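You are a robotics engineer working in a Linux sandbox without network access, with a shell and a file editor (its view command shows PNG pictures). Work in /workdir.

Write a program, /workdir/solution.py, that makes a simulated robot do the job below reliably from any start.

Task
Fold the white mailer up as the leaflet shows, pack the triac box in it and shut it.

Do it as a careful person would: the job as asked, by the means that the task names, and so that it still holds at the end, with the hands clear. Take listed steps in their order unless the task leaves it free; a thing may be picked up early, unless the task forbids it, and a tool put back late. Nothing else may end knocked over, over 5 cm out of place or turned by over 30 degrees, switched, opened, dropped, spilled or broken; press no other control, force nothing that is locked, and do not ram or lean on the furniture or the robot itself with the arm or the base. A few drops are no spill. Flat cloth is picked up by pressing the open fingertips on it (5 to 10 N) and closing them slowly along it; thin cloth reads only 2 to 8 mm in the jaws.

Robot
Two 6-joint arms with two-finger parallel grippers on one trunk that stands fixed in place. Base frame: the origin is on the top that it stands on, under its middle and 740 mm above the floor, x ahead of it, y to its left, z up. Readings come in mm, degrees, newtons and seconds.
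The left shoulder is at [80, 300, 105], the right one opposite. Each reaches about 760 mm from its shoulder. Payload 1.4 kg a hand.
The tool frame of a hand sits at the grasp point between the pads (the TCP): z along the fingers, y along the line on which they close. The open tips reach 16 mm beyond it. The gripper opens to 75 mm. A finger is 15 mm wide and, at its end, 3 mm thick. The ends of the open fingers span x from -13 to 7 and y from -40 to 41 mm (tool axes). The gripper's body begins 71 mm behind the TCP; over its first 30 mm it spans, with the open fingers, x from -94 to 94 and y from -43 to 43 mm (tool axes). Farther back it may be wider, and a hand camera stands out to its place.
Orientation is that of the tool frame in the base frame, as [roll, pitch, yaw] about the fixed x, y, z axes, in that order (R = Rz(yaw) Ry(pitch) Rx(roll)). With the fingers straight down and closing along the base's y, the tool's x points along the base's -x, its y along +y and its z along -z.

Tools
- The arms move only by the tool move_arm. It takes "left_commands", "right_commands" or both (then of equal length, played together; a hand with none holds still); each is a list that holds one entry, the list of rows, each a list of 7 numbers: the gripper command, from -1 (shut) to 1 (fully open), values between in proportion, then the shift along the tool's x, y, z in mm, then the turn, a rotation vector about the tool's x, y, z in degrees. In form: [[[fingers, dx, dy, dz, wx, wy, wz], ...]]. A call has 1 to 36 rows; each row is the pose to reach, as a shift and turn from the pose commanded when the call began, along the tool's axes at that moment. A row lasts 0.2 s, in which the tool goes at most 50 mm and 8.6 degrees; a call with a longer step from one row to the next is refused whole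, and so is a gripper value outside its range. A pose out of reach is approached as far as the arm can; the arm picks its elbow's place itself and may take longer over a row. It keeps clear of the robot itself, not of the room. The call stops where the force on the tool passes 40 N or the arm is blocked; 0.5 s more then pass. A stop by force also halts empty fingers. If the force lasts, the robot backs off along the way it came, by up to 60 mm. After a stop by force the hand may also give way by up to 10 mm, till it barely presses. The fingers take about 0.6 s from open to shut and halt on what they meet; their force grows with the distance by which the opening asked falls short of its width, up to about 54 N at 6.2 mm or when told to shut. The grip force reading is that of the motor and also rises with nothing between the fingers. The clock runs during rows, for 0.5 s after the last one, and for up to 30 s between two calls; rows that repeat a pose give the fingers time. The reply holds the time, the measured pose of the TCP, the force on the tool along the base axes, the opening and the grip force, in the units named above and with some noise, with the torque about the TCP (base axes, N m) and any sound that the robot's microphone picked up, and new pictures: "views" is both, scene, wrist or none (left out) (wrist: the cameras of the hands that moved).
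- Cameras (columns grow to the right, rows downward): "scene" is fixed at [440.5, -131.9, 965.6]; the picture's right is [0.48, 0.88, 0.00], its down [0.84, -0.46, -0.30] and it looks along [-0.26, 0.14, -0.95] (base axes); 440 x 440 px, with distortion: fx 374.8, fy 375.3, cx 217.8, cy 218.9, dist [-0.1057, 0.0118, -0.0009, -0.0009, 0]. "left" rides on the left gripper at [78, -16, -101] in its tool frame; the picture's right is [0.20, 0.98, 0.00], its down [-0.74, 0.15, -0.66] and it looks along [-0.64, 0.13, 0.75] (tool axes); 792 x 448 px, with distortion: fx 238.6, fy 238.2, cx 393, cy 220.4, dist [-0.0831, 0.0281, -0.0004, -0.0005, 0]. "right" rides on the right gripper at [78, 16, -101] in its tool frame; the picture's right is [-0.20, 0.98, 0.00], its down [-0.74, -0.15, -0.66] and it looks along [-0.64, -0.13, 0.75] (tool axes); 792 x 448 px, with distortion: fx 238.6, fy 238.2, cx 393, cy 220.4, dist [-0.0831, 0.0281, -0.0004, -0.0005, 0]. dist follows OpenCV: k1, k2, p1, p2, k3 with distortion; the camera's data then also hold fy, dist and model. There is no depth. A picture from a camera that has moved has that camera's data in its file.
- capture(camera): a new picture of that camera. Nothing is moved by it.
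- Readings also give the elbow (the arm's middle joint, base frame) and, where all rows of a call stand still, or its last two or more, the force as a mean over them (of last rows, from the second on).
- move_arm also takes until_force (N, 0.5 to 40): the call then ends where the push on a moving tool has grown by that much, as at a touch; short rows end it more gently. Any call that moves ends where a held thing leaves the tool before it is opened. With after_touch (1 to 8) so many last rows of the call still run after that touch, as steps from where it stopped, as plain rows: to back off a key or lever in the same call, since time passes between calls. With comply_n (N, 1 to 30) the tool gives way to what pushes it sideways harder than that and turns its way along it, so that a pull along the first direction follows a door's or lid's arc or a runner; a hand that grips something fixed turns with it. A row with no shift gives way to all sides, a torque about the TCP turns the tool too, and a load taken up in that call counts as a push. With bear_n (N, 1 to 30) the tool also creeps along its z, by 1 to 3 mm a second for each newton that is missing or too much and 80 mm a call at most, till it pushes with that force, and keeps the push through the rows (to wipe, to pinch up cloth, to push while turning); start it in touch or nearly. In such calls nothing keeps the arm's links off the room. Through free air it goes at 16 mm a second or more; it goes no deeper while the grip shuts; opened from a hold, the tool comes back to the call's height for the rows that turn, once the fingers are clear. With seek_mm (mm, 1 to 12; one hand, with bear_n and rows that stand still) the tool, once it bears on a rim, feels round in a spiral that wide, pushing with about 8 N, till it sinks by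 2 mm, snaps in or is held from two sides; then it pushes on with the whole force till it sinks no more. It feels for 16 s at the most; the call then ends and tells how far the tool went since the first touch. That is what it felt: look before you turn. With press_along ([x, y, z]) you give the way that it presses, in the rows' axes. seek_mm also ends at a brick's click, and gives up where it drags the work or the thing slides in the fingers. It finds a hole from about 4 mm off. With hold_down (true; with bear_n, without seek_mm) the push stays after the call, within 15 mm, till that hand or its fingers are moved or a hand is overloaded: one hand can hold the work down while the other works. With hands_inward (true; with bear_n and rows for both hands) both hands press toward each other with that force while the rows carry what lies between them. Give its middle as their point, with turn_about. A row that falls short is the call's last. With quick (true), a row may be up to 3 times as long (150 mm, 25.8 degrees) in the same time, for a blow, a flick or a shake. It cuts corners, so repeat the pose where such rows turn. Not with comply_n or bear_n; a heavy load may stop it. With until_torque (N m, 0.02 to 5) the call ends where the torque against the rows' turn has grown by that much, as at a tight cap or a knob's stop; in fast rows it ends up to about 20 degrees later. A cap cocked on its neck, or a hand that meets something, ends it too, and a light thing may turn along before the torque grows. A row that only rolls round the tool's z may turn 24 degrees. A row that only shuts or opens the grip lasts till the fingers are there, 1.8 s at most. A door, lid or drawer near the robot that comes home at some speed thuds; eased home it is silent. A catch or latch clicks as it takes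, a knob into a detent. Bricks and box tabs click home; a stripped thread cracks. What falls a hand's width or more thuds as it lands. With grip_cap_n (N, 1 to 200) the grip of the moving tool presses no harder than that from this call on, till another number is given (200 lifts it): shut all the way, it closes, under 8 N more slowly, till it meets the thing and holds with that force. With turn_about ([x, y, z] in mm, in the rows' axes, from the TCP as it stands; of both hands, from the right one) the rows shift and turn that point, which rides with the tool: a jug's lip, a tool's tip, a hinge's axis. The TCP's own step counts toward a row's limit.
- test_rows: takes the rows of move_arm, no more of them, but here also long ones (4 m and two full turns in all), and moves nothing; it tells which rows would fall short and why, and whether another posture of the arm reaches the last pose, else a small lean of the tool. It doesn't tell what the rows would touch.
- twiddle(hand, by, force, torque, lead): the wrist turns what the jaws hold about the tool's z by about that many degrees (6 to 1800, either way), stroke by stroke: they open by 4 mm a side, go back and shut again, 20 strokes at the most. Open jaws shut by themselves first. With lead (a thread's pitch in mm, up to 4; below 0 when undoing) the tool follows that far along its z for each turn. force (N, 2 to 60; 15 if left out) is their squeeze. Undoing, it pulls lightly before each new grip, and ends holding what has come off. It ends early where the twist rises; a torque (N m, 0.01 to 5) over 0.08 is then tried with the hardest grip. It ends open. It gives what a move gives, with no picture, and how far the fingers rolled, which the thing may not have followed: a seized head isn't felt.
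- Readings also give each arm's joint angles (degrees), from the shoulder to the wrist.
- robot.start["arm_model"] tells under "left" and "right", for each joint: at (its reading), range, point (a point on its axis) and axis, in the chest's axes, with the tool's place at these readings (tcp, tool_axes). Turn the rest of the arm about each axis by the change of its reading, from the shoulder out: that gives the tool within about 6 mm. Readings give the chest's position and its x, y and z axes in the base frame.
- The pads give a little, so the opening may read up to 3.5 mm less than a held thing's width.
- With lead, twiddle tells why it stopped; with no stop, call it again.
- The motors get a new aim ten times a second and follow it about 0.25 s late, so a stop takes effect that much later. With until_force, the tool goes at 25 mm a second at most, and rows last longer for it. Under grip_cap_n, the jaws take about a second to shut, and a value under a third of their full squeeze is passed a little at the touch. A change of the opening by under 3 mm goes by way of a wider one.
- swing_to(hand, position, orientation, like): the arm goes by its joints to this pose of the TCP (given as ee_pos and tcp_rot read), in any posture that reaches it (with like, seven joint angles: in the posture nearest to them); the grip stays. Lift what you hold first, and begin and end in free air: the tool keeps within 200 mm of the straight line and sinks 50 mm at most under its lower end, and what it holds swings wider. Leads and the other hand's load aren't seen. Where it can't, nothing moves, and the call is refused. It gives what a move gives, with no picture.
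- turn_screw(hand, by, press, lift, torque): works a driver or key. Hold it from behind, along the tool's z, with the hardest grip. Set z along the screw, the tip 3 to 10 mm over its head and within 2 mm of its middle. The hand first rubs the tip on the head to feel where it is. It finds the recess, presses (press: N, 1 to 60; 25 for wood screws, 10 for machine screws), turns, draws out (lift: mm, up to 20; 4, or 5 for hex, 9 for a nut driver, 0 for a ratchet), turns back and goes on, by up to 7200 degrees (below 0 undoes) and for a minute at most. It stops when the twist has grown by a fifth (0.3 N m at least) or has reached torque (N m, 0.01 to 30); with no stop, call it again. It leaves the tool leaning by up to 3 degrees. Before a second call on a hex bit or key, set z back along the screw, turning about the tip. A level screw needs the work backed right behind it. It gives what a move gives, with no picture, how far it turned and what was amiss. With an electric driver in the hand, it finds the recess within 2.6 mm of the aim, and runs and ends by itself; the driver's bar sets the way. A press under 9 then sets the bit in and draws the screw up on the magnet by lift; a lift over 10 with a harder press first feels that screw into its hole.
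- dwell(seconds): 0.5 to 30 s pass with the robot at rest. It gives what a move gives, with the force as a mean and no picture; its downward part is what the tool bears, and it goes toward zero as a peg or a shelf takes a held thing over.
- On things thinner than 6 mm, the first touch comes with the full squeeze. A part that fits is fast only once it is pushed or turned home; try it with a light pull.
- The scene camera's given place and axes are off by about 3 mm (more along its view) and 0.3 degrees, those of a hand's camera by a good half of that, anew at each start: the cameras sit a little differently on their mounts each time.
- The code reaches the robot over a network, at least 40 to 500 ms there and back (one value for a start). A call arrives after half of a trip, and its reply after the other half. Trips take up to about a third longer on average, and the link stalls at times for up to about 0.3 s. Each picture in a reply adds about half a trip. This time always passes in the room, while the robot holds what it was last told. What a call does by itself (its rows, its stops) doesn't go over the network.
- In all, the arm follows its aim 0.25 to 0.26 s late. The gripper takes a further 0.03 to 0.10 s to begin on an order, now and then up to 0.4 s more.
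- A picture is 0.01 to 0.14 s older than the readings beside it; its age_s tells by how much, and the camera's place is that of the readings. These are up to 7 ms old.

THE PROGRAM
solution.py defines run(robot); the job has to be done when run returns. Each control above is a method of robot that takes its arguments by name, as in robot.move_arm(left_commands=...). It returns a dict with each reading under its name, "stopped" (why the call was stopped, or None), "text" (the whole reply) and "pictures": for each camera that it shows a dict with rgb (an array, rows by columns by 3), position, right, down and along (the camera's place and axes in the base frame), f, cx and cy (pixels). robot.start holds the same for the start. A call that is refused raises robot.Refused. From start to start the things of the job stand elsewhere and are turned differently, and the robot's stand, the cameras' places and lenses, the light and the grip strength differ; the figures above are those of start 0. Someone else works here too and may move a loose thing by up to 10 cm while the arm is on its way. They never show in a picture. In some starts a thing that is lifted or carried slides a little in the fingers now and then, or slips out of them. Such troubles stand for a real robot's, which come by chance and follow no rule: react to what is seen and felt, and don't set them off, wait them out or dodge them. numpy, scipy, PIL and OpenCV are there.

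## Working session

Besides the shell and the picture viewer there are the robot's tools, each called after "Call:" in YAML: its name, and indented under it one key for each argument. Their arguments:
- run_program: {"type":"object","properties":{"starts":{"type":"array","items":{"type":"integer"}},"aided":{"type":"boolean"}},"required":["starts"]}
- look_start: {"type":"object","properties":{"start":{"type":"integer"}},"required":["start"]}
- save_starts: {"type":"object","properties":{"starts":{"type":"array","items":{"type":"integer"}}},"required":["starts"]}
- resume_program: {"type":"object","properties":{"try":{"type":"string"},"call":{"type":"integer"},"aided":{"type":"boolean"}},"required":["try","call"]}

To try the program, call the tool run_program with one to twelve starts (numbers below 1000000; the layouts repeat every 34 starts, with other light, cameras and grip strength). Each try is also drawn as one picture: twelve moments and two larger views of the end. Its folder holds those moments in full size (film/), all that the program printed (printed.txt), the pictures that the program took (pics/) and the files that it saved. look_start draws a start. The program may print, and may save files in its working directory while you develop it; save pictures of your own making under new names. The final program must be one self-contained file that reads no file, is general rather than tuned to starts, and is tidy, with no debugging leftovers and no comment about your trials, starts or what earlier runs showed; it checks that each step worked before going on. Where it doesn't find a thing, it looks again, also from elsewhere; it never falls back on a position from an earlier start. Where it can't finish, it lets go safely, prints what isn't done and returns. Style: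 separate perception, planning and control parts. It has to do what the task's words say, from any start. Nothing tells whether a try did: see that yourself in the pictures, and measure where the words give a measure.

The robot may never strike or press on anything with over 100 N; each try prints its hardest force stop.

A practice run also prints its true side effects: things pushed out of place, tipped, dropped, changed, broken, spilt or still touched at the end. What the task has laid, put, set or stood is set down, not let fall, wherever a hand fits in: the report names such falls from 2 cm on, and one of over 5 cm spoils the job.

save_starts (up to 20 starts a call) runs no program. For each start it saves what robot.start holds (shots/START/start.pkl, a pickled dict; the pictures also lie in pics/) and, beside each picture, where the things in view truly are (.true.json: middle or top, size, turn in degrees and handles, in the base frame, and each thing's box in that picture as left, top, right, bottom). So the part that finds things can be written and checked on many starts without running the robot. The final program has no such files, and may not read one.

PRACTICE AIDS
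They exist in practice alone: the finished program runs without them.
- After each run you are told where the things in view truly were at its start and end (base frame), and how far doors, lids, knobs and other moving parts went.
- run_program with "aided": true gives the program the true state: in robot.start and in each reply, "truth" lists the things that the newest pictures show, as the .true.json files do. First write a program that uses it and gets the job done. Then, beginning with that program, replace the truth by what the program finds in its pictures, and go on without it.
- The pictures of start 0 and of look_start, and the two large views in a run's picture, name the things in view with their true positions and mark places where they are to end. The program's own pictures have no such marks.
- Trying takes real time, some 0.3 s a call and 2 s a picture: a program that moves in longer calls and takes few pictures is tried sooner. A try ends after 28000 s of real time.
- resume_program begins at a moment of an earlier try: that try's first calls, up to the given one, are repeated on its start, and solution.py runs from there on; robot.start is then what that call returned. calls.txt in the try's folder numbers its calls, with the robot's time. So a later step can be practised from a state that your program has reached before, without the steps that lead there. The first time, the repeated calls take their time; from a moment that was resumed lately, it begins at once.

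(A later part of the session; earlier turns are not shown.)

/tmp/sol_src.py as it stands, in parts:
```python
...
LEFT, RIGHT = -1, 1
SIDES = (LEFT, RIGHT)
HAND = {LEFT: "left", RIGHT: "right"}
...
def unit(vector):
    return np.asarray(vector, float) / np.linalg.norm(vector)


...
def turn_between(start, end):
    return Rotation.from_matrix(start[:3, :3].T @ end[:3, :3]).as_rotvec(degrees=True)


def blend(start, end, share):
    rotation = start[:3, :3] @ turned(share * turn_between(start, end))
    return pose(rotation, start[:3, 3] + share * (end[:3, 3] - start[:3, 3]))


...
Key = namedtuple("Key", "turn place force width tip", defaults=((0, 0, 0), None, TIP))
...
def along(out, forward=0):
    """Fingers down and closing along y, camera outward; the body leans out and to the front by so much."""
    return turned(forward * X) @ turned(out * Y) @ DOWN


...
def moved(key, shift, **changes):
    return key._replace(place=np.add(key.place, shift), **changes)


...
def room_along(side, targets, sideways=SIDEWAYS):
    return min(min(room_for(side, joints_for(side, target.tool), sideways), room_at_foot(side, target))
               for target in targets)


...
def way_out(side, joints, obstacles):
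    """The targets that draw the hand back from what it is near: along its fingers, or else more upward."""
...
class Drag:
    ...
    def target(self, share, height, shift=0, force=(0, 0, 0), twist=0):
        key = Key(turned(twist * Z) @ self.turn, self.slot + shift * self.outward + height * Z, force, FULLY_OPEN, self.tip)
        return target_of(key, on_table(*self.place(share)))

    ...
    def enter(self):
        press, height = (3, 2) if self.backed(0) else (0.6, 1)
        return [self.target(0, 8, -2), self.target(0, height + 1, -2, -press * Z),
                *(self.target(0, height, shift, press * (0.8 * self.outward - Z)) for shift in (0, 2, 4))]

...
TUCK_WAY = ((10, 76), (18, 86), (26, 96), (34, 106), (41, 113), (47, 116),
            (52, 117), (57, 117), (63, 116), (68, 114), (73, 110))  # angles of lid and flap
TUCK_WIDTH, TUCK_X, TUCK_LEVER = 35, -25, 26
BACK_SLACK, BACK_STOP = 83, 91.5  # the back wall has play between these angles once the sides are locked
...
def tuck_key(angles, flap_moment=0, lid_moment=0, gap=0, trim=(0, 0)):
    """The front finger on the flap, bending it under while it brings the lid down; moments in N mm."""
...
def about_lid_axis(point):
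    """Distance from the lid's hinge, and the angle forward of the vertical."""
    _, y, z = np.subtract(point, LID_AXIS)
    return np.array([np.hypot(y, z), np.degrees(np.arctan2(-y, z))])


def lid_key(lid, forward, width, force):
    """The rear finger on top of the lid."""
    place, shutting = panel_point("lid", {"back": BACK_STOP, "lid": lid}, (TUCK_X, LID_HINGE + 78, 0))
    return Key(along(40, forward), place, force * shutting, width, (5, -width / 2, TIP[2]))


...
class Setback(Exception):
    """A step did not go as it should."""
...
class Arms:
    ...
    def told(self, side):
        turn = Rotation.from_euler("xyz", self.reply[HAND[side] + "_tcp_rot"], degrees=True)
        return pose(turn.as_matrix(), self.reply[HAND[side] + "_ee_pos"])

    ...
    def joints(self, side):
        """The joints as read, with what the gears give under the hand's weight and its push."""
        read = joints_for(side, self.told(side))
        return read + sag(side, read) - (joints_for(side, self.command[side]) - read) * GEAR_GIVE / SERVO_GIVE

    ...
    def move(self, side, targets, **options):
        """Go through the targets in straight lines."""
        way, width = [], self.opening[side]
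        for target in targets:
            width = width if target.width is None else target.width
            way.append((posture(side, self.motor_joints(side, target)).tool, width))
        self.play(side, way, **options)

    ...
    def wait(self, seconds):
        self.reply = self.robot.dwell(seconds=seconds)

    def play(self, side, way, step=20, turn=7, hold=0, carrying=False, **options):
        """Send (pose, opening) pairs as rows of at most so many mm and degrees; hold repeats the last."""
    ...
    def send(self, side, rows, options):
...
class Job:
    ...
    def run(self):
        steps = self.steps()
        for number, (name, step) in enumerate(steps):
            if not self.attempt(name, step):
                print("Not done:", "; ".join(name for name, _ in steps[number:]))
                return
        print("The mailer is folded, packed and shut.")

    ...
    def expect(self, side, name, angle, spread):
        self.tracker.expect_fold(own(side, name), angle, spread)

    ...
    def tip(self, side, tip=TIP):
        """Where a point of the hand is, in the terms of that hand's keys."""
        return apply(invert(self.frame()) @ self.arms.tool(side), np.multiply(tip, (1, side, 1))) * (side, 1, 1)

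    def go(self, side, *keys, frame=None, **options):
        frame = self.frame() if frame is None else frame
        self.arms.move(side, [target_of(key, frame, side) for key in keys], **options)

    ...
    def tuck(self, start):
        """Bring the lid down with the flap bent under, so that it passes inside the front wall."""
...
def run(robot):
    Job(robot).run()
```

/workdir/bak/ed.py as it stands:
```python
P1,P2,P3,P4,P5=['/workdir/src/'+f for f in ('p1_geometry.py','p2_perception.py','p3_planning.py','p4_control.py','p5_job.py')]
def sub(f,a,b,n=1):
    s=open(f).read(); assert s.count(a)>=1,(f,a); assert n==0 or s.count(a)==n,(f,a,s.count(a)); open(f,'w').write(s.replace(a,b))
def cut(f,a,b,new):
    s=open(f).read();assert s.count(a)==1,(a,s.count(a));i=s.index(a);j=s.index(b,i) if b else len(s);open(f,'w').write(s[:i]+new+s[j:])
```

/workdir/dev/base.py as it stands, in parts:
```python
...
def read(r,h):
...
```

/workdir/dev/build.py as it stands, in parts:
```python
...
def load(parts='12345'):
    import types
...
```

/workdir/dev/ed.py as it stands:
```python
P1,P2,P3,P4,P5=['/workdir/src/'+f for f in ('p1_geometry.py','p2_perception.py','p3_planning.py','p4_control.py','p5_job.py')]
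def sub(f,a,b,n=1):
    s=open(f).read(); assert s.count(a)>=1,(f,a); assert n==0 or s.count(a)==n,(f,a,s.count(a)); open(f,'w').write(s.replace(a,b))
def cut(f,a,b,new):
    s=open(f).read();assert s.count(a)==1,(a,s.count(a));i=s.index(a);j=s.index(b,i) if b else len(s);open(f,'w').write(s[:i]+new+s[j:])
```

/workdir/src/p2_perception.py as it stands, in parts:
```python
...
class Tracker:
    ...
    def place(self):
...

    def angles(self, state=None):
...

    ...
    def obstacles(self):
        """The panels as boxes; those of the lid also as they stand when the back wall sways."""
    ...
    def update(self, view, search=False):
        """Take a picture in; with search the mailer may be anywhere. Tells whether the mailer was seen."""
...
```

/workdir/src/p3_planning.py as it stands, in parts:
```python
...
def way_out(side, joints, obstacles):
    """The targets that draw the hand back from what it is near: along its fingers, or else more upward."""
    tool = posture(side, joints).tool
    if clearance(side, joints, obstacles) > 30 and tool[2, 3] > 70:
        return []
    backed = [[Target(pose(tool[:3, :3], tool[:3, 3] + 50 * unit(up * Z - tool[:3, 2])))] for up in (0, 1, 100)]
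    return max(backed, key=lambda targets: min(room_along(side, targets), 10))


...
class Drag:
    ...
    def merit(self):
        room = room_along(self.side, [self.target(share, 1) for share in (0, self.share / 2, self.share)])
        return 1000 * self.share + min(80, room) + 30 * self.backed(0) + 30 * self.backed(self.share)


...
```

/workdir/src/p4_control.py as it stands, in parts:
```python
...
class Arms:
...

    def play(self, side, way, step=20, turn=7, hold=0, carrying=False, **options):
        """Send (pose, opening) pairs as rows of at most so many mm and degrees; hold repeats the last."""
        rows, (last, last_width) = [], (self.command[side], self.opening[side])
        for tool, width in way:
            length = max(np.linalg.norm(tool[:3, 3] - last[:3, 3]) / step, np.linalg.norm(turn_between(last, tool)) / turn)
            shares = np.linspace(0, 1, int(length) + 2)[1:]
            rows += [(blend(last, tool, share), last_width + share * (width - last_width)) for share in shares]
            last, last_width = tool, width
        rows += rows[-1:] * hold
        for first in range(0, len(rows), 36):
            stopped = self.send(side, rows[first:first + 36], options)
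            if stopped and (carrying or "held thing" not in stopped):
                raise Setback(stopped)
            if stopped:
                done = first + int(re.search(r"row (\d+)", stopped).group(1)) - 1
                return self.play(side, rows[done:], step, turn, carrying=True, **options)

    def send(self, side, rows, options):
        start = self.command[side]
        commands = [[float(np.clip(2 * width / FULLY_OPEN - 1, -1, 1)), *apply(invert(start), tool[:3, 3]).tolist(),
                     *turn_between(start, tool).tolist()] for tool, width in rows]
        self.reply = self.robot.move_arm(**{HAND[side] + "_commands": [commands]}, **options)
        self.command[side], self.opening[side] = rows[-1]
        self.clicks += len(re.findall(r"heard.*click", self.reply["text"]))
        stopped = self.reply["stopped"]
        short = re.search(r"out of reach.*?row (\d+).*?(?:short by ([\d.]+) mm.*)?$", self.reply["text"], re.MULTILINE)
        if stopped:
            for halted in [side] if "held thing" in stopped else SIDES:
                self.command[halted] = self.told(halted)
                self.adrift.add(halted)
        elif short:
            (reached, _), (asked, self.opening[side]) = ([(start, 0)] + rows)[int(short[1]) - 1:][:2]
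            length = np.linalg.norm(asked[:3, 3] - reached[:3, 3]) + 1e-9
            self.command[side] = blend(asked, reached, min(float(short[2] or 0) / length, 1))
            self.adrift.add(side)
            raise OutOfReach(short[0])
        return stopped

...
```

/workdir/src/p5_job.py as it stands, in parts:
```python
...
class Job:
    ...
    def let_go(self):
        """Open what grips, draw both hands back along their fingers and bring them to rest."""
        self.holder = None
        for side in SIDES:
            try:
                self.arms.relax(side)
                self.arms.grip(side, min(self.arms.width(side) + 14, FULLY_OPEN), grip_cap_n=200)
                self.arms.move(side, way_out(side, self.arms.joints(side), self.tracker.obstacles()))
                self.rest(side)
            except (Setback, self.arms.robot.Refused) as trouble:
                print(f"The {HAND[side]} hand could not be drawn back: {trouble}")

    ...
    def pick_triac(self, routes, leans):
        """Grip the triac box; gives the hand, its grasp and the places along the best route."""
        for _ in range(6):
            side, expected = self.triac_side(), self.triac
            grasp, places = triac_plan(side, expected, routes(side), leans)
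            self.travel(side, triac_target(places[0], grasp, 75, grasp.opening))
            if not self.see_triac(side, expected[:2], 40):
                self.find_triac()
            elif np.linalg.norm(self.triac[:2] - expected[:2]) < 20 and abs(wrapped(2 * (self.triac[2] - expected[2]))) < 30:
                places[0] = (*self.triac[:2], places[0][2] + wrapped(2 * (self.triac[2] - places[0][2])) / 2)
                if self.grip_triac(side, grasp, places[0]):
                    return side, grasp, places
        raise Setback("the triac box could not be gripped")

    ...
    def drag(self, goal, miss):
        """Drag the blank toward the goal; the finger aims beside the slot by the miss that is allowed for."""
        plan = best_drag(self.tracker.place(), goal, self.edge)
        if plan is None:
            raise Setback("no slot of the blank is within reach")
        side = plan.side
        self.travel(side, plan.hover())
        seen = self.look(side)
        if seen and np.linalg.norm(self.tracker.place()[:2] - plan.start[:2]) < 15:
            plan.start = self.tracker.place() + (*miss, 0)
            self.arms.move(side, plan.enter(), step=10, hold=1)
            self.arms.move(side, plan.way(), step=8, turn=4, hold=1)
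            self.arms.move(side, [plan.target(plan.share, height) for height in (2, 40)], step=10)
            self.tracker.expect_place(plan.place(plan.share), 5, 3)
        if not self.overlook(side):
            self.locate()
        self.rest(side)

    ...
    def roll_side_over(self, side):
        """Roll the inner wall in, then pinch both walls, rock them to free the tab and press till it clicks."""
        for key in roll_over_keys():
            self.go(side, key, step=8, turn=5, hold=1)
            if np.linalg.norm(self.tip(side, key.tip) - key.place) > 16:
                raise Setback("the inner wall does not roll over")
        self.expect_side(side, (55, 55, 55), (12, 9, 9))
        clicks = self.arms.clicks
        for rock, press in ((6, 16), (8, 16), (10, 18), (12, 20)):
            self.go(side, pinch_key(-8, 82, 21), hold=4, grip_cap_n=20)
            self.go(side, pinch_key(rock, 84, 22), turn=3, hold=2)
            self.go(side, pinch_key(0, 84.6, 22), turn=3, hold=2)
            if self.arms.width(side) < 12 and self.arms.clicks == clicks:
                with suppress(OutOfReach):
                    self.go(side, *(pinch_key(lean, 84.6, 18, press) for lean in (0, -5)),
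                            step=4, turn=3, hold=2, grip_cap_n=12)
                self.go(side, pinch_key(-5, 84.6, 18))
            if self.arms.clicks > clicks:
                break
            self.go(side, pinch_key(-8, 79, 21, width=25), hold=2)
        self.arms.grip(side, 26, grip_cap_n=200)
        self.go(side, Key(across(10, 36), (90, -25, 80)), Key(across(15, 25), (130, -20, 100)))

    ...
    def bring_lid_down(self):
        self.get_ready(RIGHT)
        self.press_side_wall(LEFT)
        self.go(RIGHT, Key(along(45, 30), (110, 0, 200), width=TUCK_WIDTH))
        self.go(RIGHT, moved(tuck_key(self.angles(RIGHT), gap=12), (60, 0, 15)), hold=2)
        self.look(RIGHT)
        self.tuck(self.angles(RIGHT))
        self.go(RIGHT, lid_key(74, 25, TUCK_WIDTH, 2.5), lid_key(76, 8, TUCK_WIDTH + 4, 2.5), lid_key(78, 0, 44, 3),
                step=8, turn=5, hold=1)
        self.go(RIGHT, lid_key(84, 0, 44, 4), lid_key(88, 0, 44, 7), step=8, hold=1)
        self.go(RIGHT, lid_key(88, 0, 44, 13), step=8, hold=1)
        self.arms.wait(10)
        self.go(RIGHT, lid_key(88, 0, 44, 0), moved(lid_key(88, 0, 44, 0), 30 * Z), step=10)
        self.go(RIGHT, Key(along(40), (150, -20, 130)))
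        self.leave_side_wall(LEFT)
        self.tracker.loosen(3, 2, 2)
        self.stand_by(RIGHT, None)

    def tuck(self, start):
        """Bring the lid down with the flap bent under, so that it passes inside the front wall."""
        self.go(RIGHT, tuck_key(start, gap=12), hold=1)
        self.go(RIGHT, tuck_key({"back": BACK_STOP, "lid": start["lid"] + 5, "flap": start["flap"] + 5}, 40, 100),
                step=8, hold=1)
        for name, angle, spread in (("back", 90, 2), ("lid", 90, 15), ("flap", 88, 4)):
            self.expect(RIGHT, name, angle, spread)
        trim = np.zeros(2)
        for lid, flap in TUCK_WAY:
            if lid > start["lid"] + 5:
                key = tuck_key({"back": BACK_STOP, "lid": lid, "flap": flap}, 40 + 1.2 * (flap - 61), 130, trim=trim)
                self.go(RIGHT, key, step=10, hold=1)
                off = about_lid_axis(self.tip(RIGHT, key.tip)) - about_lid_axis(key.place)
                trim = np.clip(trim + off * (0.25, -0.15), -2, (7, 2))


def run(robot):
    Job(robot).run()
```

```bash
cd /workdir; for d in runs/056_*; do echo "$d: $(grep -h 'Setback\|Not done\|out of reach\|stopped\|Trace' $d/out.txt | cut -c1-110 | tr '\n' ';')"; done; ./o 56 start66 last | cut -c1-200 | tail -70
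```

```text
runs/056_start64:   !#417 stopped in row 2 (right hand): the held thing left the tool; the commanded pose is now the measured on;
runs/056_start66:   !#423 stopped in row 2 (right hand): the held thing left the tool; the commanded pose is now the measured on;  !#424 stopped in row 2 (right hand): the held thing left the tool; the commanded pose is now the measured on;Setback at 'shut the lid': stopped in row 2 (right hand): the held thing left the tool; the commanded pose is ;  !#445 right hand out of reach, : row 11 (row 11: joint 4 at its end (1 is at the shoulder); short by 6.0 mm ;Setback at 'shut the lid': it found no way there; nothing moved;
runs/056_start68:   !#393 stopped in row 3 (right hand): the held thing left the tool; the commanded pose is now the measured on;
runs/056_start69: 
runs/056_start70: 
runs/056_start71: 
runs/056_start72: 
runs/056_start74:   !#439 stopped in row 2 (right hand): the held thing left the tool; the commanded pose is now the measured on;
runs/056_start76:   !#31 left hand out of reach, : row 7 (row 7: the arm would meet the robot's body; short by 4.0 mm and 1.0 de;Setback at 'slide the mailer to the table's edge': out of reach, approached as far as the arm can: row 7 (row ;  !#48 left hand out of reach, : row 7 (row 7: the arm would meet the robot's body; short by 4.0 mm and 1.0 de;Setback at 'slide the mailer to the table's edge': out of reach, approached as far as the arm can: row 7 (row ;
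runs/056_start77: 
runs/056_start78:   !#399 stopped in row 1 (right hand): the held thing left the tool; the commanded pose is now the measured on;
runs/056_start79: 
14:34
== 056_start66
0#0  @225,-141,108 t0
1#19  edge 347.0
2#36  NO#44 NO#44 NO#54 NO#54 NO#64 NO#64 @295,30,179 t0
3#75  L1 lw2 B88 lbe-13 rbe-13 @295,33,179 t0
4#115  rfe-27 F91 lfe-25
5#149  @254,-55,-91 t1 lfe93 lbe88 F90 B88 lw1
6#200  ro2 B87 @250,-59,-92 t4 F91 lbe90 lfe91 lo90 !#226 heard: click lt82 li98
7#235  @252,31,-90 t0 ro1 rfe92 rbe90
8#281  @249,31,-90 t4 rfe90 ro90 !#305 heard: click rt81 ri100
9#312 
10#329  B83 L0 lw101
11#355  B83 rw101 L-1
12#382  @256,33,-89 t0 L-4 T60
13#403 
 #405 R ok 103/64/0 d1 e2,1,0
 #407 L ok 134/79/0 d0 e2,1,0
 #409 L ok 254/83/1 d0 e2,1,0
 pres#410 L 86,-13,61 e1,1,3 F1,1,0 w0
 pres#411 L 90,-17,49 e5,-3,-2 F2,0,3 w0
 pres#412 L 88,-17,51 e3,-3,0 F3,0,15 w0
 brin#413 R 111,-1,199 e1,-1,-1 F0,2,2 w34
 brin#414 R 35,67,188 e0,0,0 F0,-1,-1 w34
 #415 R ok 87/79/0 d1 e2,1,0
 tuck#416 R -24,65,175 e1,-2,2 F1,-1,-1 w34
 tuck#417 R -25,22,159 e0,0,0 F-2,4,3 w34 B90 L3 T73
 tuck#418 R -25,5,149 e0,0,0 F1,2,3 w34 L10 T81
 tuck#419 R -26,-4,141 e-1,5,3 F0,1,4 w34 L16 T91
 tuck#420 R -28,-11,130 e-3,7,6 F0,0,5 w35 L18 T102
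 tuck#421 R -28,-19,116 e-3,6,5 F0,0,3 w35 L27 T112
 tuck#422 R -28,-10,106 e-3,19,7 F0,1,5 w38 L21 T124
  !#423 stopped in row 2 (right hand): the held thing left the tool; the commanded pose is now the measured one
  !#424 stopped in row 2 (right hand): the held thing left the tool; the commanded pose is now the measured one
 tuck#424 R -27,-5,107 e-2,28,16 F0,0,0 w37 L14 T122
Setback at 'shut the lid': stopped in row 2 (right hand): the held thing left the tool; the commanded pose is now the measured one
 let_#427 L 93,-7,164 e-11,9,44 F-1,1,1 w14 L13 T128 lw98 @254,36,-92 t2
 #434 L NO 15/8/72 e-23,148,-47 L+80? T+17 rw+19 | L10 T71 rw82 @282,-114,-42 t0
 #434 L? ok 51/76/1 d172 e6,0,-2 L+80? T+17 rw+19
 #437 R ok 123/64/0 d4 e4,2,0 F-8 L+69 T+8 rw+18 | T77 @282,-114,-42 t6
 #440 R ok 112/50/0 d6 e2,2,-1 F-7 L+64 T+7 rw+18 | T74 @284,-120,-36 t0
 #442 R NO 17/11/31 e-6,-8,-1 F-7 L+64 T+9 rw+18 | T72 @292,-109,-36 t40
 #442 R? NO 0/0/0 e-6,-8,-1 F-7 L+64 T+9 rw+18 | @292,-109,-36 t40
 #444 R ok 137/50/0 d1 e2,1,0 F-7 L+64 T+20 rw+18 | T60 @283,-118,-37 t0
  !#445 right hand out of reach, : row 11 (row 11: joint 4 at its end (1 is at the shoulder); short by 6.0 mm and 2.0 degrees)
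Setback at 'shut the lid': it found no way there; nothing moved
 #454 R ok 109/51/1 d2 e1,2,0 L+62 T+28 rw+18
 #457 L NO 70/39/0 e1,2,0 L+62 T+28 rw+18
 #457 L? NO 0/0/0 e1,2,0 L+62 T+28 rw+18
 #458 S? ok 30/70/4 e2,-3,-4 B+7 L+65 T+27 rw+18
 #460 L NO 51/34/0 e2,-3,-4 B+7 L+65 T+27 rw+18
 #460 L? NO 0/0/0 e2,-3,-4 B+7 L+65 T+27 rw+18
 #463 R ok 104/49/0 d8 e0,0,0 L+71 T+31 rw+18
 #465 R NO 53/17/12 e-6,-93,-22 L+69 T+18 rw+18 | T74 @289,-25,-15 t11
 #465 R? NO 0/0/0 e-6,-93,-22 L+69 T+18 rw+18 | @289,-25,-15 t11
 #467 R NO 22/9/51 e-5,-92,-22 L+71 T+21 rw+18 | T71
 #467 R? NO 45/21/43 e-5,-92,-22 L+71 T+21 rw+18
 #469 R NO 11/7/39 e-5,-92,-22 L+71 T+21 rw+18
 #469 R? NO 0/0/0 e-5,-92,-22 L+71 T+21 rw+18
The mailer is folded, packed and shut.
end #471 14:30 err -7,0,-1,1,4,19 -3,0,0,-7,-9,-4
```

```bash
cd /workdir && python - <<'E'
import glob,re
for d in sorted(glob.glob('runs/05[456]_*')):
    L=T=0;s=''
    for l in open(d+'/out.txt'):
        if '|' in l: l2=l.split('|')[1]
        else: l2=l
        m=re.search(r' L(-?\d+)(?= |$)',re.sub(r'^\s+\w+#\d+ [LR] \S+','',l2).rstrip());L=int(m[1]) if m else L
        m=re.search(r' T(\d+)',l2);T=int(m[1]) if m else T
        if l.strip().startswith('tuck#'): s+=' %d/%d'%(L,T)
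        if 'held thing' in l and s: s+='!'
    print(d[5:].replace('_start','.'),s[:130])
E
sed -n '/^#422 /,/^#425 /p' runs/056_start66/replies.txt | cut -c1-160 | grep -v "^left\|chest\|elbow" | head -50
```

```text
054.34 
054.35  -7/61 6/72 11/81 18/90 18/103 27/112 35/118 42/120 46/127 51/127 58/127 65/127 72/124
054.45 
054.46 
054.49  -6/62 3/74 10/80 12/96 16/103 25/112 36/115 43/117 49/117 54/120 61/120! 65/116 72/114
054.52 
054.54  -5/62 6/74 12/81 12/97 17/103 26/109 37/116 44/118 50/118 56/118 61/122 65/122 70/122
054.55  -6/61 2/72 11/80 16/91 16/101 23/113 33/115 40/117 46/119 52/119 58/119 63/119 68/119
054.57  -4/60 6/74 11/81 17/91 19/100 28/105 37/109 44/112 51/115 56/115 62/115 66/115 70/115
054.59  -4/61 4/72 11/82 18/89 18/100 26/109 36/116 44/118 49/118 55/118 61/118 65/118 70/118
054.60 
054.62 
055.34 
055.45  -5/61 9/68 12/79 12/97 17/112 24/120 33/122 41/122 47/124 53/124 59/124 64/124 69/124
055.60  -4/61 3/72 9/81 15/89 18/95 29/102 39/102 46/108 51/111 57/114 61/114 63/114 69/114
055.62  -7/60 8/72 12/81 12/96 18/105 26/111 36/117 44/117 49/118 55/118 62/118 66/118 70/118
055.73  -4/60 9/73 9/83 15/93 18/99 28/104 37/108 45/113 51/116 56/116 62/118 64/118 69/118
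055.75  -5/62 3/73 10/83 16/92 19/101 28/105 38/110 45/114 51/114 57/117 63/117 65/119 70/119
055.82  -5/60 3/72 10/79 15/90 15/101 26/108 35/112 43/115 48/117 54/117 60/117 64/117 69/117
055.84  -7/61 4/72 12/80 14/94 19/101 27/110 36/113 44/116 49/116 54/116! 60/112 68/109! 68/101
055.85  -3/59 3/74 11/82 16/91 16/102 28/114 32/126 39/124! 51/121 57/121 64/121 67/118 72/120
055.87  -6/61 2/74 9/82 15/92 17/100 27/109 34/111 42/113! 47/114 53/114 60/116 65/116 72/112
055.92  -5/61 6/73 11/80 16/90 16/99 27/106 36/109 43/113 49/116 55/116 60/116 64/117 68/117
055.97  -5/60 8/74 11/79 16/90 16/100 27/109 33/118 42/122 50/122 56/116 63/122 65/122 69/122
056.64  -6/62 2/72 11/79 16/90 18/101 27/106 37/117 43/118 48/118 53/118! 61/110 68/109 72/109
056.66  -4/60 3/73 10/81 16/91 18/102 27/112 21/124!! 14/122!
056.68  -6/62 4/67 13/75 21/84 21/105 28/115! 36/117 43/126 48/126 54/126 60/126 66/124 72/124
056.69  -6/61 3/72 10/79 15/93 17/102 25/108 35/113 42/116 48/116 54/118 60/118 64/118 69/118
056.70  -3/59 3/72 11/80 17/90 19/99 27/107 37/111 44/115 50/117 56/117 62/118 65/118 69/118
056.71  -7/61 7/71 12/79 13/95 18/106 26/113 36/116 43/119 49/119 55/119 61/119 66/119 71/119
056.72  -6/60 3/71 11/80 13/96 17/104 25/111 36/118 42/119 49/119 54/119 60/119 65/119 69/119
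056.74  -7/60 6/71 11/78 16/90 16/100 25/111 35/113! 42/117 48/121 54/121 60/121 65/121 72/118
056.76  -6/62 3/72 11/80 11/96 17/106 24/112 35/117 43/119 48/119 54/119 60/119 64/119 69/119
056.77  -6/61 3/75 11/80 16/91 18/101 27/112 34/114 42/114 48/117 53/117 60/119 65/119 69/119
056.78  -5/61 3/72 11/80 18/88 18/102 28/107 37/110 44/110 50/114 56/114 62/116 66/116! 71/108
056.79  -5/61 3/72 11/79 18/89 18/106 24/115 34/117 42/120 48/120 54/120 60/120 65/120 70/120
#422 13 move_arm clock: 995.7
right_ee_pos: [259.7, 53.3, 123.7]
right_tcp_rot: [-164.0, 39.4, -80.3]
right_force: [1.4, 0.5, 4.6]
right_torque: [0.06, -0.12, 0.05]
right_grip_width: 38.2
right_grasp_force: 4.6
right_joint angles: [59.3, 1.5, 0.0, 111.0, 26.6, 79.3, -30.7]
right joints allow a turn about the tool's z of: [150.0, -90.0]
#423 13 move_arm clock: 996.6
right_ee_pos: [264.8, 54.8, 127.0]
right_tcp_rot: [-161.2, 39.5, -79.2]
right_force: [-1.0, -3.1, -0.2]
right_torque: [0.06, -0.13, 0.01]
right_grip_width: 37.7
right_grasp_force: 5.4
right_joint angles: [59.5, 1.1, 0.0, 111.2, 25.3, 81.0, -31.0]
right joints allow a turn about the tool's z of: [150.0, -90.0]
stopped in row 2 (right hand): the held thing left the tool; the commanded pose is now the measured one
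#424 13 move_arm clock: 997.5
right_ee_pos: [266.8, 54.6, 128.5]
right_tcp_rot: [-161.0, 39.8, -79.5]
right_force: [0.1, -0.1, 0.2]
right_torque: [-0.02, 0.02, 0.03]
right_grip_width: 37.9
right_grasp_force: 1.8
right_joint angles: [59.3, 1.1, 0.0, 111.2, 25.1, 81.2, -30.9]
right joints allow a turn about the tool's z of: [150.0, -80.0]
stopped in row 2 (right hand): the held thing left the tool; the commanded pose is now the measured one
#425 13 move_arm clock: 999.2
```

```bash
cd /workdir && for s in 68 77 78; do grep -h "tuck#\|held thing" runs/056_start$s/out.txt | cut -c1-100; echo; done; grep -h "tuck#\|held thing" runs/055_start85/out.txt | cut -c1-100; grep -n "lid\|wing\|flap" src/p1_geometry.py | head -20
```

```text
   tuck#387 R -23,67,174 e2,-2,0 F0,0,0 w35
   tuck#388 R -26,24,159 e-1,0,-1 F-1,2,2 w35 B92 L4 T67
   tuck#389 R -26,7,150 e-1,2,1 F-1,1,2 w35 L13 T75
   tuck#390 R -26,-6,141 e-1,3,3 F0,0,4 w35 L21 T84
   tuck#391 R -26,-13,127 e-1,6,3 F1,-2,1 w35 T105
   tuck#392 R -27,-20,116 e-2,5,5 F1,1,4 w33 L28 T115
  !#393 stopped in row 3 (right hand): the held thing left the tool; the commanded pose is now the m
   tuck#394 R -28,-27,102 e-3,2,3 F-4,1,5 w38 L36 T117
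   tuck#395 R -28,-30,92 e-3,3,1 F-2,-1,6 w33 L43 T126 @249,22,-90 t0
   tuck#396 R -27,-33,83 e-2,3,0 F0,-1,4 w35 L48
   tuck#397 R -27,-37,76 e-2,1,0 F-2,0,3 w35 L54
   tuck#398 R -27,-40,67 e-2,1,0 F-2,3,1 w35 L60
   tuck#399 R -25,-42,58 e0,1,0 F-1,2,4 w35 L66 T124 @248,20,-90 t0
   tuck#400 R -22,-45,49 e3,0,-1 F0,0,4 w35 L72 @247,16,-90 t0

   tuck#408 R -22,69,174 e3,-1,1 F0,-1,0 w35
   tuck#409 R -25,24,158 e0,0,-2 F-1,2,2 w35 B90 L3 T75
   tuck#410 R -25,4,149 e0,-1,-1 F-1,2,3 w35 B92 L11 T80
   tuck#411 R -25,-5,140 e0,4,2 F1,0,3 w35 L16 T91
   tuck#412 R -27,-12,131 e-2,6,6 F0,1,5 w35 L18 T101
   tuck#413 R -28,-19,118 e-3,6,7 F0,0,6 w33 L27 T112
   tuck#414 R -28,-26,106 e-3,3,6 F1,-2,6 w35 L34 T114
   tuck#415 R -27,-31,95 e-2,1,5 F-2,0,5 w34 L42
   tuck#416 R -27,-35,86 e-2,0,3 F-1,-1,3 w34 L48 T117
   tuck#417 R -27,-38,78 e-2,0,3 F-1,-3,5 w35 L53
   tuck#418 R -28,-40,67 e-3,1,1 F-2,-1,4 w34 L60 T119
   tuck#419 R -28,-41,60 e-3,1,2 F-3,-3,3 w35 L65
   tuck#420 R -28,-42,53 e-3,3,3 F-3,-2,3 w34 L69

   tuck#387 R -23,68,174 e2,-1,1 F-1,2,2 w35
   tuck#388 R -25,25,158 e0,1,-1 F-1,2,2 w35 B90 L3 T72 lt94 li85
   tuck#389 R -25,5,149 e0,1,-1 F0,0,2 w35 B92 L11 T80
   tuck#390 R -25,-5,139 e0,3,2 F0,1,4 w35 L18 T88
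   tuck#391 R -27,-12,129 e-2,6,4 F0,1,5 w35 T102
   tuck#392 R -28,-21,116 e-3,4,5 F0,0,4 w35 L28 T107
   tuck#393 R -27,-28,104 e-2,1,4 F-1,-1,5 w35 L37 T110
   tuck#394 R -27,-33,93 e-2,-1,2 F-1,-1,4 w35 L44
   tuck#395 R -27,-36,83 e-2,-1,0 F-1,-2,4 w35 L50 T114
   tuck#396 R -27,-38,75 e-2,0,-1 F-2,-2,4 w35 L56
   tuck#397 R -27,-40,65 e-2,0,-2 F-2,-1,2 w35 L62 T116
   tuck#398 R -27,-41,57 e-2,1,-2 F0,-3,2 w35 L66
  !#399 stopped in row 1 (right hand): the held thing left the tool; the commanded pose is now the m
   tuck#400 R -20,-38,51 e5,7,0 F-1,0,2 w35 L71 T108 @262,30,-88 t0

   tuck#396 R -22,64,174 e3,-2,0 F1,-1,-1 w35
   tuck#397 R -25,21,159 e0,0,-1 F-1,2,1 w35 B90 L3 T74
   tuck#398 R -25,3,149 e0,-1,-1 F-1,1,4 w35 L11 T82
   tuck#399 R -25,-5,140 e0,3,2 F0,0,4 w35 L16 T91
   tuck#400 R -27,-11,131 e-2,7,7 F1,1,5 w35 T102
   tuck#401 R -27,-19,116 e-2,6,5 F1,-1,4 w33 L28 T114
   tuck#402 R -26,-21,103 e-1,8,3 F1,-1,1 w33 L32 T126
   tuck#403 R -27,-27,93 e-2,5,3 F1,-1,2 w37 L39 T124
  !#404 stopped in row 2 (right hand): the held thing left the tool; the commanded pose is now the m
   tuck#405 R -28,-39,83 e-3,-4,0 F0,0,3 w33 L51 T121 @266,40,-88 t0
   tuck#406 R -27,-41,74 e-2,-3,-2 F-3,1,3 w33 L57
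   tuck#407 R -23,-41,63 e2,-1,-3 F-4,0,2 w33 L64
   tuck#408 R -22,-41,56 e3,1,-3 F-1,-1,1 w38 L67 T118 @268,37,-87 t0
   tuck#409 R -19,-44,50 e6,1,0 F0,2,1 w33 L72 T120
145:    swing = np.degrees(np.arcsin(np.clip(local[1, 2], -1, 1)))
147:    jaws = (turned(pitch * Y) @ turned(swing * Z)).T @ local[:, 1]
154:    return np.array([side * yaw, shoulder, elbow, pitch + 90 - shoulder - elbow, 90 - side * swing,
202:# Its frame lies under the middle of its floor, with x along the length and y toward the lid.
228:    "lid": panel("back", (0, LID_HINGE), X, both_halves([(WING_HINGE, LID_HINGE), (WING_HINGE, FLAP_HINGE)])),
229:    "flap": panel("lid", (0, FLAP_HINGE), X,
239:    "wing": panel("lid", (WING_HINGE, 0), -Y,
```

```bash
cd /workdir && for s in 68 64 74 78 77; do grep -h "leav.*#\|held thing" runs/056_start$s/out.txt | cut -c1-100; done; python - <<'E'
import re
t=open('/workdir/runs/056_start66/replies.txt').read()
for b in re.split(r'\n(?=#\d+ )',t):
    n=int(re.match(r'#(\d+)',b)[1])
    if 421<=n<=436:
        g=lambda k:(re.search(k+r': (.*)',b) or [0,''])[1]
        print(b.split('\n')[0][:24],g('left_ee_pos'),g('left_force'),g('right_ee_pos'),g('right_grip_width'))
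E
grep -n "^42[2-9]\|^43[0-3]" runs/056_start66/calls.txt | cut -c1-200
```

```text
  !#393 stopped in row 3 (right hand): the held thing left the tool; the commanded pose is now the m
   leave_sid#407 L 139,-4,142 e-16,10,34 F-1,-1,-2 w0
  !#417 stopped in row 2 (right hand): the held thing left the tool; the commanded pose is now the m
   leave_sid#427 L 139,-4,142 e-16,10,34 F0,-1,0 w0
  !#439 stopped in row 2 (right hand): the held thing left the tool; the commanded pose is now the m
   leave_sid#452 L 139,-2,141 e-15,12,33 F-3,-1,-3 w0
  !#399 stopped in row 1 (right hand): the held thing left the tool; the commanded pose is now the m
   leave_sid#407 L 139,-4,140 e-16,10,32 F1,1,0 w0
   leave_sid#427 L 156,-15,106 e2,-1,-2 F-2,-1,1 w0
#421 13 move_arm clock:  [236.6, 128.8, 61.6] [0.9, 1.7, 14.0] [256.0, 53.8, 131.4] 35.2
#422 13 move_arm clock:  [236.6, 128.7, 61.5] [0.1, 2.8, 15.2] [259.7, 53.3, 123.7] 38.2
#423 13 move_arm clock:  [237.4, 124.8, 66.2] [-0.7, -0.4, -0.4] [264.8, 54.8, 127.0] 37.7
#424 13 move_arm clock:  [237.7, 125.5, 66.1] [-0.4, 0.1, -0.3] [266.8, 54.6, 128.5] 37.9
#425 13 move_arm clock:  [245.1, 112.1, 97.3] [-1.7, 1.4, -3.3] [267.3, 54.4, 128.8] 35.1
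#426 13 move_arm clock:  [245.4, 113.9, 95.7] [0.0, 1.5, -3.0] [269.1, 53.2, 128.9] 35.1
#427 13 move_arm clock:  [246.0, 139.4, 168.6] [1.3, -1.3, 0.6] [269.8, 55.0, 130.0] 35.1
#428 13 move_arm clock:  [346.5, 279.8, 164.8] [-0.6, -0.3, -1.1] [269.6, 55.0, 129.9] 35.1
#429 13 move_arm clock:  [346.5, 279.8, 164.8] [-0.6, 0.8, 0.2] [269.5, 55.1, 129.9] 35.3
#430 13 move_arm clock:  [346.6, 279.8, 164.8] [-0.8, 0.5, -0.6] [269.4, 54.9, 129.8] 49.3
#431 13 move_arm clock:  [346.7, 279.8, 164.9] [-0.5, 0.1, 1.0] [337.0, -289.0, 144.6] 73.3
#432 13 swing_to clock:  [346.7, 279.8, 164.9] [-1.0, -0.1, -0.7] [336.5, -289.8, 144.9] 73.3
#433 13 move_arm clock:  [221.7, -51.2, 229.2] [-0.1, 0.2, -0.7] [336.6, -289.8, 144.9] 73.3
#434 13 capture taken    
#435 13 move_arm clock:  [349.3, 281.2, 165.4] [0.2, 0.1, -0.2] [336.6, -289.8, 145.0] 73.3
#436 13 move_arm clock:  [349.2, 281.3, 165.5] [0.5, -0.2, -0.7] [283.3, -150.5, 130.1] 0.1
422:422 995.7 s move_arm
423:423 996.6 s move_arm
424:424 997.5 s move_arm
425:425 999.2 s move_arm
426:426 1000.8 s move_arm
427:427 1002.2 s move_arm
428:428 1004.8 s move_arm
429:429 1005.6 s move_arm
430:430 1007.2 s move_arm
431:431 1012.3 s move_arm
432:432 1013.1 s swing_to
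433:433 1016.6 s move_arm
```

```bash
cd /workdir && ./o 56 start76 2 | cut -c1-190 | sed -n 3,40p; grep -h "out of reach" runs/056_start76/replies.txt | cut -c1-250;  python - <<'E'
import re
t=open('/workdir/runs/056_start76/replies.txt').read()
for b in re.split(r'\n(?=#\d+ )',t):
    n=int(re.match(r'#(\d+)',b)[1])
    if n in (29,30,31,47,48):
        g=lambda k:(re.search(k+r': (.*)',b) or [0,''])[1]
        print(b.split('\n')[0][:24],g('left_ee_pos'),g('left_tcp_rot'),g('left_joint angles'))
E
```

```text
0#0  @178,26,120 t0
1#21  edge 351.0
2#28 
 #30 L ok 217/92/0 d3 e7,0,-1
  !#31 left hand out of reach, : row 7 (row 7: the arm would meet the robot's body; short by 4.0 mm and 1.0 degrees)
 drag#31 L -83,0,3 e3,0,1 F2,0,3 w74
Setback at 'slide the mailer to the table's edge': out of reach, approached as far as the arm can: row 7 (row 7: the arm would meet the robot's body; short by 4.0 mm and 1.0 degrees)
 let_#34 L -128,-3,60 e-1,-1,0 F-1,0,-1 w74
 #41 L ok 240/94/0 d2 e5,-2,-1
 #44 R ok 183/91/0 d1 e5,-1,-1
 #47 L ok 214/90/0 d1 e6,-1,-1
  !#48 left hand out of reach, : row 7 (row 7: the arm would meet the robot's body; short by 4.0 mm and 1.0 degrees)
 drag#48 L -84,0,1 e2,0,-1 F0,1,4 w75
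Setback at 'slide the mailer to the table's edge': out of reach, approached as far as the arm can: row 7 (row 7: the arm would meet the robot's body; short by 4.0 mm and 1.0 degrees)
 let_#51 L -127,-4,56 e0,-1,-2 F-1,1,-2 w75 @176,30,120 t0
 #58 L ok 236/93/0 d2 e5,-2,-1
 #61 R ok 184/92/0 d1 e5,-1,-1
 #64 L ok 191/97/0 d1 e6,-1,-1
 drag#65 L -87,0,2 e-1,0,0 F2,1,3 w75 @175,36,121 t0
 drag#67 L 14,-35,-1 e4,1,-2 F1,0,2 w75 @296,36,-177 t0
 drag#68 L 10,-36,36 e-1,1,-4 F-1,-1,-1 w75
 #70 L ok 256/92/0 d6 e8,-3,-1
3#71  L1 lw2 lbe-12 rbe-12 B87 @296,40,-177 t0
4#111  F89 lfe-21 rfe-21
5#146  @248,-51,-90 t0 lfe93 lbe89 B88
6#197  @246,-56,-91 t3 F90 B86 ro1 lo90 lfe90 lbe89 !#223 heard: click lt81 li99
7#232  @247,33,-89 t0 rfe93 B89 rbe92
8#280  @242,36,-89 t3 ro89 rfe89 rbe89 !#303 heard: click rt82 ri98
9#310  li98
10#328  B83 L0 lw101
11#356  B83 rw102 L-1
12#384  @247,34,-88 t0 L-6 T62
13#406  B92 L91 T88 lt84 li95
The mailer is folded, packed and shut.
end #442 14:30 err 9,2,-5,-22,10,-26 1,-2,-2,-13,15,-5
left hand out of reach, approached as far as the arm can: row 7 (row 7: the arm would meet the robot's body; short by 4.0 mm and 1.0 degrees)
left hand out of reach, approached as far as the arm can: row 7 (row 7: the arm would meet the robot's body; short by 4.0 mm and 1.0 degrees)
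#29 2 move_arm clock: 92 [125.2, 143.7, 56.5] [-169.9, -0.6, 32.8] [78.3, -8.5, 0.0, 129.2, 68.9, 86.9, -69.1]
#30 2 capture taken   
#31 2 move_arm clock: 95 [121.1, 144.1, 27.2] [-169.6, 0.7, 32.4] [78.4, -6.6, 0.0, 134.4, 61.6, 85.7, -69.6]
#47 2 capture taken   
#48 2 move_arm clock: 14 [120.4, 144.8, 25.2] [-169.4, 0.5, 32.6] [78.6, -6.2, 0.0, 134.7, 61.2, 85.7, -69.2]
```

```bash
cd /workdir && python - <<'E'
import sys; sys.path.insert(0,'dev')
from ed import *
cut(P4,'''        for first in range(0, len(rows), 36):''','''    def send(self''','''        for _ in range(6):
            rows = self.send_until_slip(side, rows, options, carrying)
        
''') if 0 else None
cut(P4,'''    def play(self, side, way''','''    def send(self''','''    def play(self, side, way, step=20, turn=7, hold=0, carrying=False, slips=5, **options):
        """Send (pose, opening) pairs as rows of at most so many mm and degrees; hold repeats the last.

        Card that slips from between the fingers stops both hands; unless it was being carried, they go on.
        """
        rows, (last, last_width) = [], (self.command[side], self.opening[side])
        for tool, width in way:
            length = max(np.linalg.norm(tool[:3, 3] - last[:3, 3]) / step, np.linalg.norm(turn_between(last, tool)) / turn)
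            shares = np.linspace(0, 1, int(length) + 2)[1:]
            rows += [(blend(last, tool, share), last_width + share * (width - last_width)) for share in shares]
            last, last_width = tool, width
        rows += rows[-1:] * hold
        other = self.command[-side], self.opening[-side]
        for first in range(0, len(rows), 36):
            stopped = self.send(side, rows[first:first + 36], options)
            if stopped:
                slip = re.search(rf"row (\\d+).*{HAND[side]}.*held thing", stopped)
                if carrying or not slip or not slips:
                    raise Setback(stopped)
                self.play(-side, [other], step=12, carrying=True)
                return self.play(side, rows[first + int(slip[1]) - 1:], step, turn, slips=slips - 1, **options)

''')
sub(P4,'''            for halted in [side] if "held thing" in stopped else SIDES:
                self.command[halted] = self.told(halted)
                self.adrift.add(halted)
''','''            self.command, self.adrift = {halted: self.told(halted) for halted in SIDES}, set(SIDES)
''')
sub(P3,"tool[:3, 3] + 50 * unit(up * Z - tool[:3, 2])","tool[:3, 3] + 70 * unit(up * Z - tool[:3, 2])")
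sub(P5,'''                self.arms.move(side, way_out(side, self.arms.joints(side), self.tracker.obstacles()))
''','''                with suppress(OutOfReach):
                    self.arms.move(side, way_out(side, self.arms.joints(side), self.tracker.obstacles()))
''')
sub(P5,'''            self.arms.move(side, plan.enter(), step=10, hold=1)
''','''            with suppress(OutOfReach):
                self.arms.move(side, plan.enter(), step=10, hold=1)
''')
sub(P3,'''        room = room_along(self.side, [self.target(share, 1) for share in (0, self.share / 2, self.share)])
''','''        room = room_along(self.side, [self.target(0, 1, 12), *(self.target(share, 1) for share in (self.share / 2, self.share))])
''')
cut(P5,'''        self.tuck(self.angles(RIGHT))
''','''        self.go(RIGHT, Key(along(40), (150, -20, 130)))''','''        self.tuck(self.angles(RIGHT))
        self.press_lid()
''')
cut(P5,'''        for name, angle, spread in (("back", 90, 2), ("lid", 90, 15)''','''def run(robot)''','''        self.expect(RIGHT, "back", 90, 2)
        self.expect(RIGHT, "flap", 72, 8)
        trim = np.zeros(2)
        for lid, flap in TUCK_WAY:
            if lid > start["lid"] + 5:
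                key = tuck_key({"back": BACK_STOP, "lid": lid, "flap": flap}, 40 + 1.2 * (flap - 61), 130, trim=trim)
                self.expect(RIGHT, "lid", 0.8 * lid, 20)
                self.go(RIGHT, key, step=10, hold=1)
                off = about_lid_axis(self.tip(RIGHT, key.tip)) - about_lid_axis(key.place)
                if off[1] < -24:
                    raise Setback("the lid does not come down")
                trim = np.clip(trim + off * (0.25, -0.15), -2, (7, 2))

    def press_lid(self):
        """Let the flap go and press the lid home."""
        self.go(RIGHT, lid_key(74, 25, TUCK_WIDTH, 2.5), lid_key(76, 8, TUCK_WIDTH + 4, 2.5), lid_key(78, 0, 44, 3),
                step=8, turn=5, hold=1)
        self.go(RIGHT, lid_key(84, 0, 44, 4), lid_key(88, 0, 44, 7), step=8, hold=1)
        home = lid_key(88, 0, 44, 13)
        self.go(RIGHT, home, step=8, hold=1)
        if self.tip(RIGHT, home.tip)[2] > home.place[2] + 10:
            raise Setback("the lid does not go home")
        self.arms.wait(10)
        self.expect(RIGHT, "lid", 88, 16)
        self.expect(RIGHT, "flap", 82, 8)
        self.go(RIGHT, lid_key(88, 0, 44, 0), moved(lid_key(88, 0, 44, 0), 30 * Z), step=10)


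''')
E
grep -h "brin.*#" runs/056_start{64,68,69,70,71,72,74,76,77,78,79}/out.txt | grep -v "R 111\|R 3[0-9],\|R 1[45][0-9]" | awk 'NR%4==3' | cut -c1-80
```

```text
   bring_lid#423 R -19,-30,51 e6,-3,-1 F3,-1,16 w43
   bring_lid#402 R -20,-24,52 e5,3,1 F1,1,11 w43 L91 T88
   bring_lid#433 R -23,-28,51 e2,-1,-1 F1,0,8 w44 L91 T88
   bring_lid#409 R -23,-29,52 e2,-1,0 F1,1,8 w43 F89 L91 T88
   bring_lid#412 R -27,-22,66 e-2,5,1 F1,1,1 w44 L80 T97
   bring_lid#403 R 112,1,201 e2,1,1 F0,1,-1 w35
   bring_lid#423 R -23,-27,78 e2,1,-4 F1,0,-1 w44
   bring_lid#448 R -21,-25,52 e4,3,0 F2,0,15 w43
   bring_lid#433 R -21,-28,52 e4,0,0 F1,0,9 w45 L91 T88
   bring_lid#421 R -26,-23,65 e-1,3,-1 F-1,0,1 w44 L80 T98
   bring_lid#384 R 110,0,199 e0,0,-1 F0,-1,-2 w35
   bring_lid#405 R -18,-28,73 e7,0,-9 F-1,0,-1 w44
   bring_lid#410 R -26,-25,54 e-1,2,2 F-1,1,12 w43
```

```bash
cd /workdir && ls shots/31/pics; python - <<'E'
import cv2,json,numpy as np
d='/workdir/shots/31/pics/'
s=cv2.imread(d+'000_scene.png');l=cv2.imread(d+'000_left.png');r=cv2.imread(d+'000_right.png')
s=cv2.resize(s,(896,896),interpolation=cv2.INTER_CUBIC)
cv2.imwrite('/workdir/v/o.png',np.hstack([s,np.vstack([l,r])]))
T={}
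for c in ('scene','left','right'): T.update({t['name']:t for t in json.load(open(d+f'000_{c}.true.json'))['things']})
for n,t in T.items():
    if 'mailer ' not in n: print(n,t.get('centre'),t.get('size'),t.get('yaw'))
j=json.load(open(d+'000_scene.json'));print({k:j[k] for k in ('position','right','down','along')})
E
```

```text
000_left.json
000_left.png
000_left.true.json
000_right.json
000_right.png
000_right.true.json
000_scene.json
000_scene.png
000_scene.true.json
white mailer [150.0, 70.0, 2.0] [176.0, 103.0, 3.0] -64.0
triac box [190.0, -247.0, 14.0] [100.0, 52.0, 28.0] 129.0
leaflet [546.0, -41.0, 133.0] [420.0, 193.0, 265.0] -104.0
{'position': [-15.6, -68.7, 962.1], 'right': [0.1934, -0.9811, 0.0], 'down': [-0.9463, -0.1865, -0.2639], 'along': [0.259, 0.051, -0.9645]}
```

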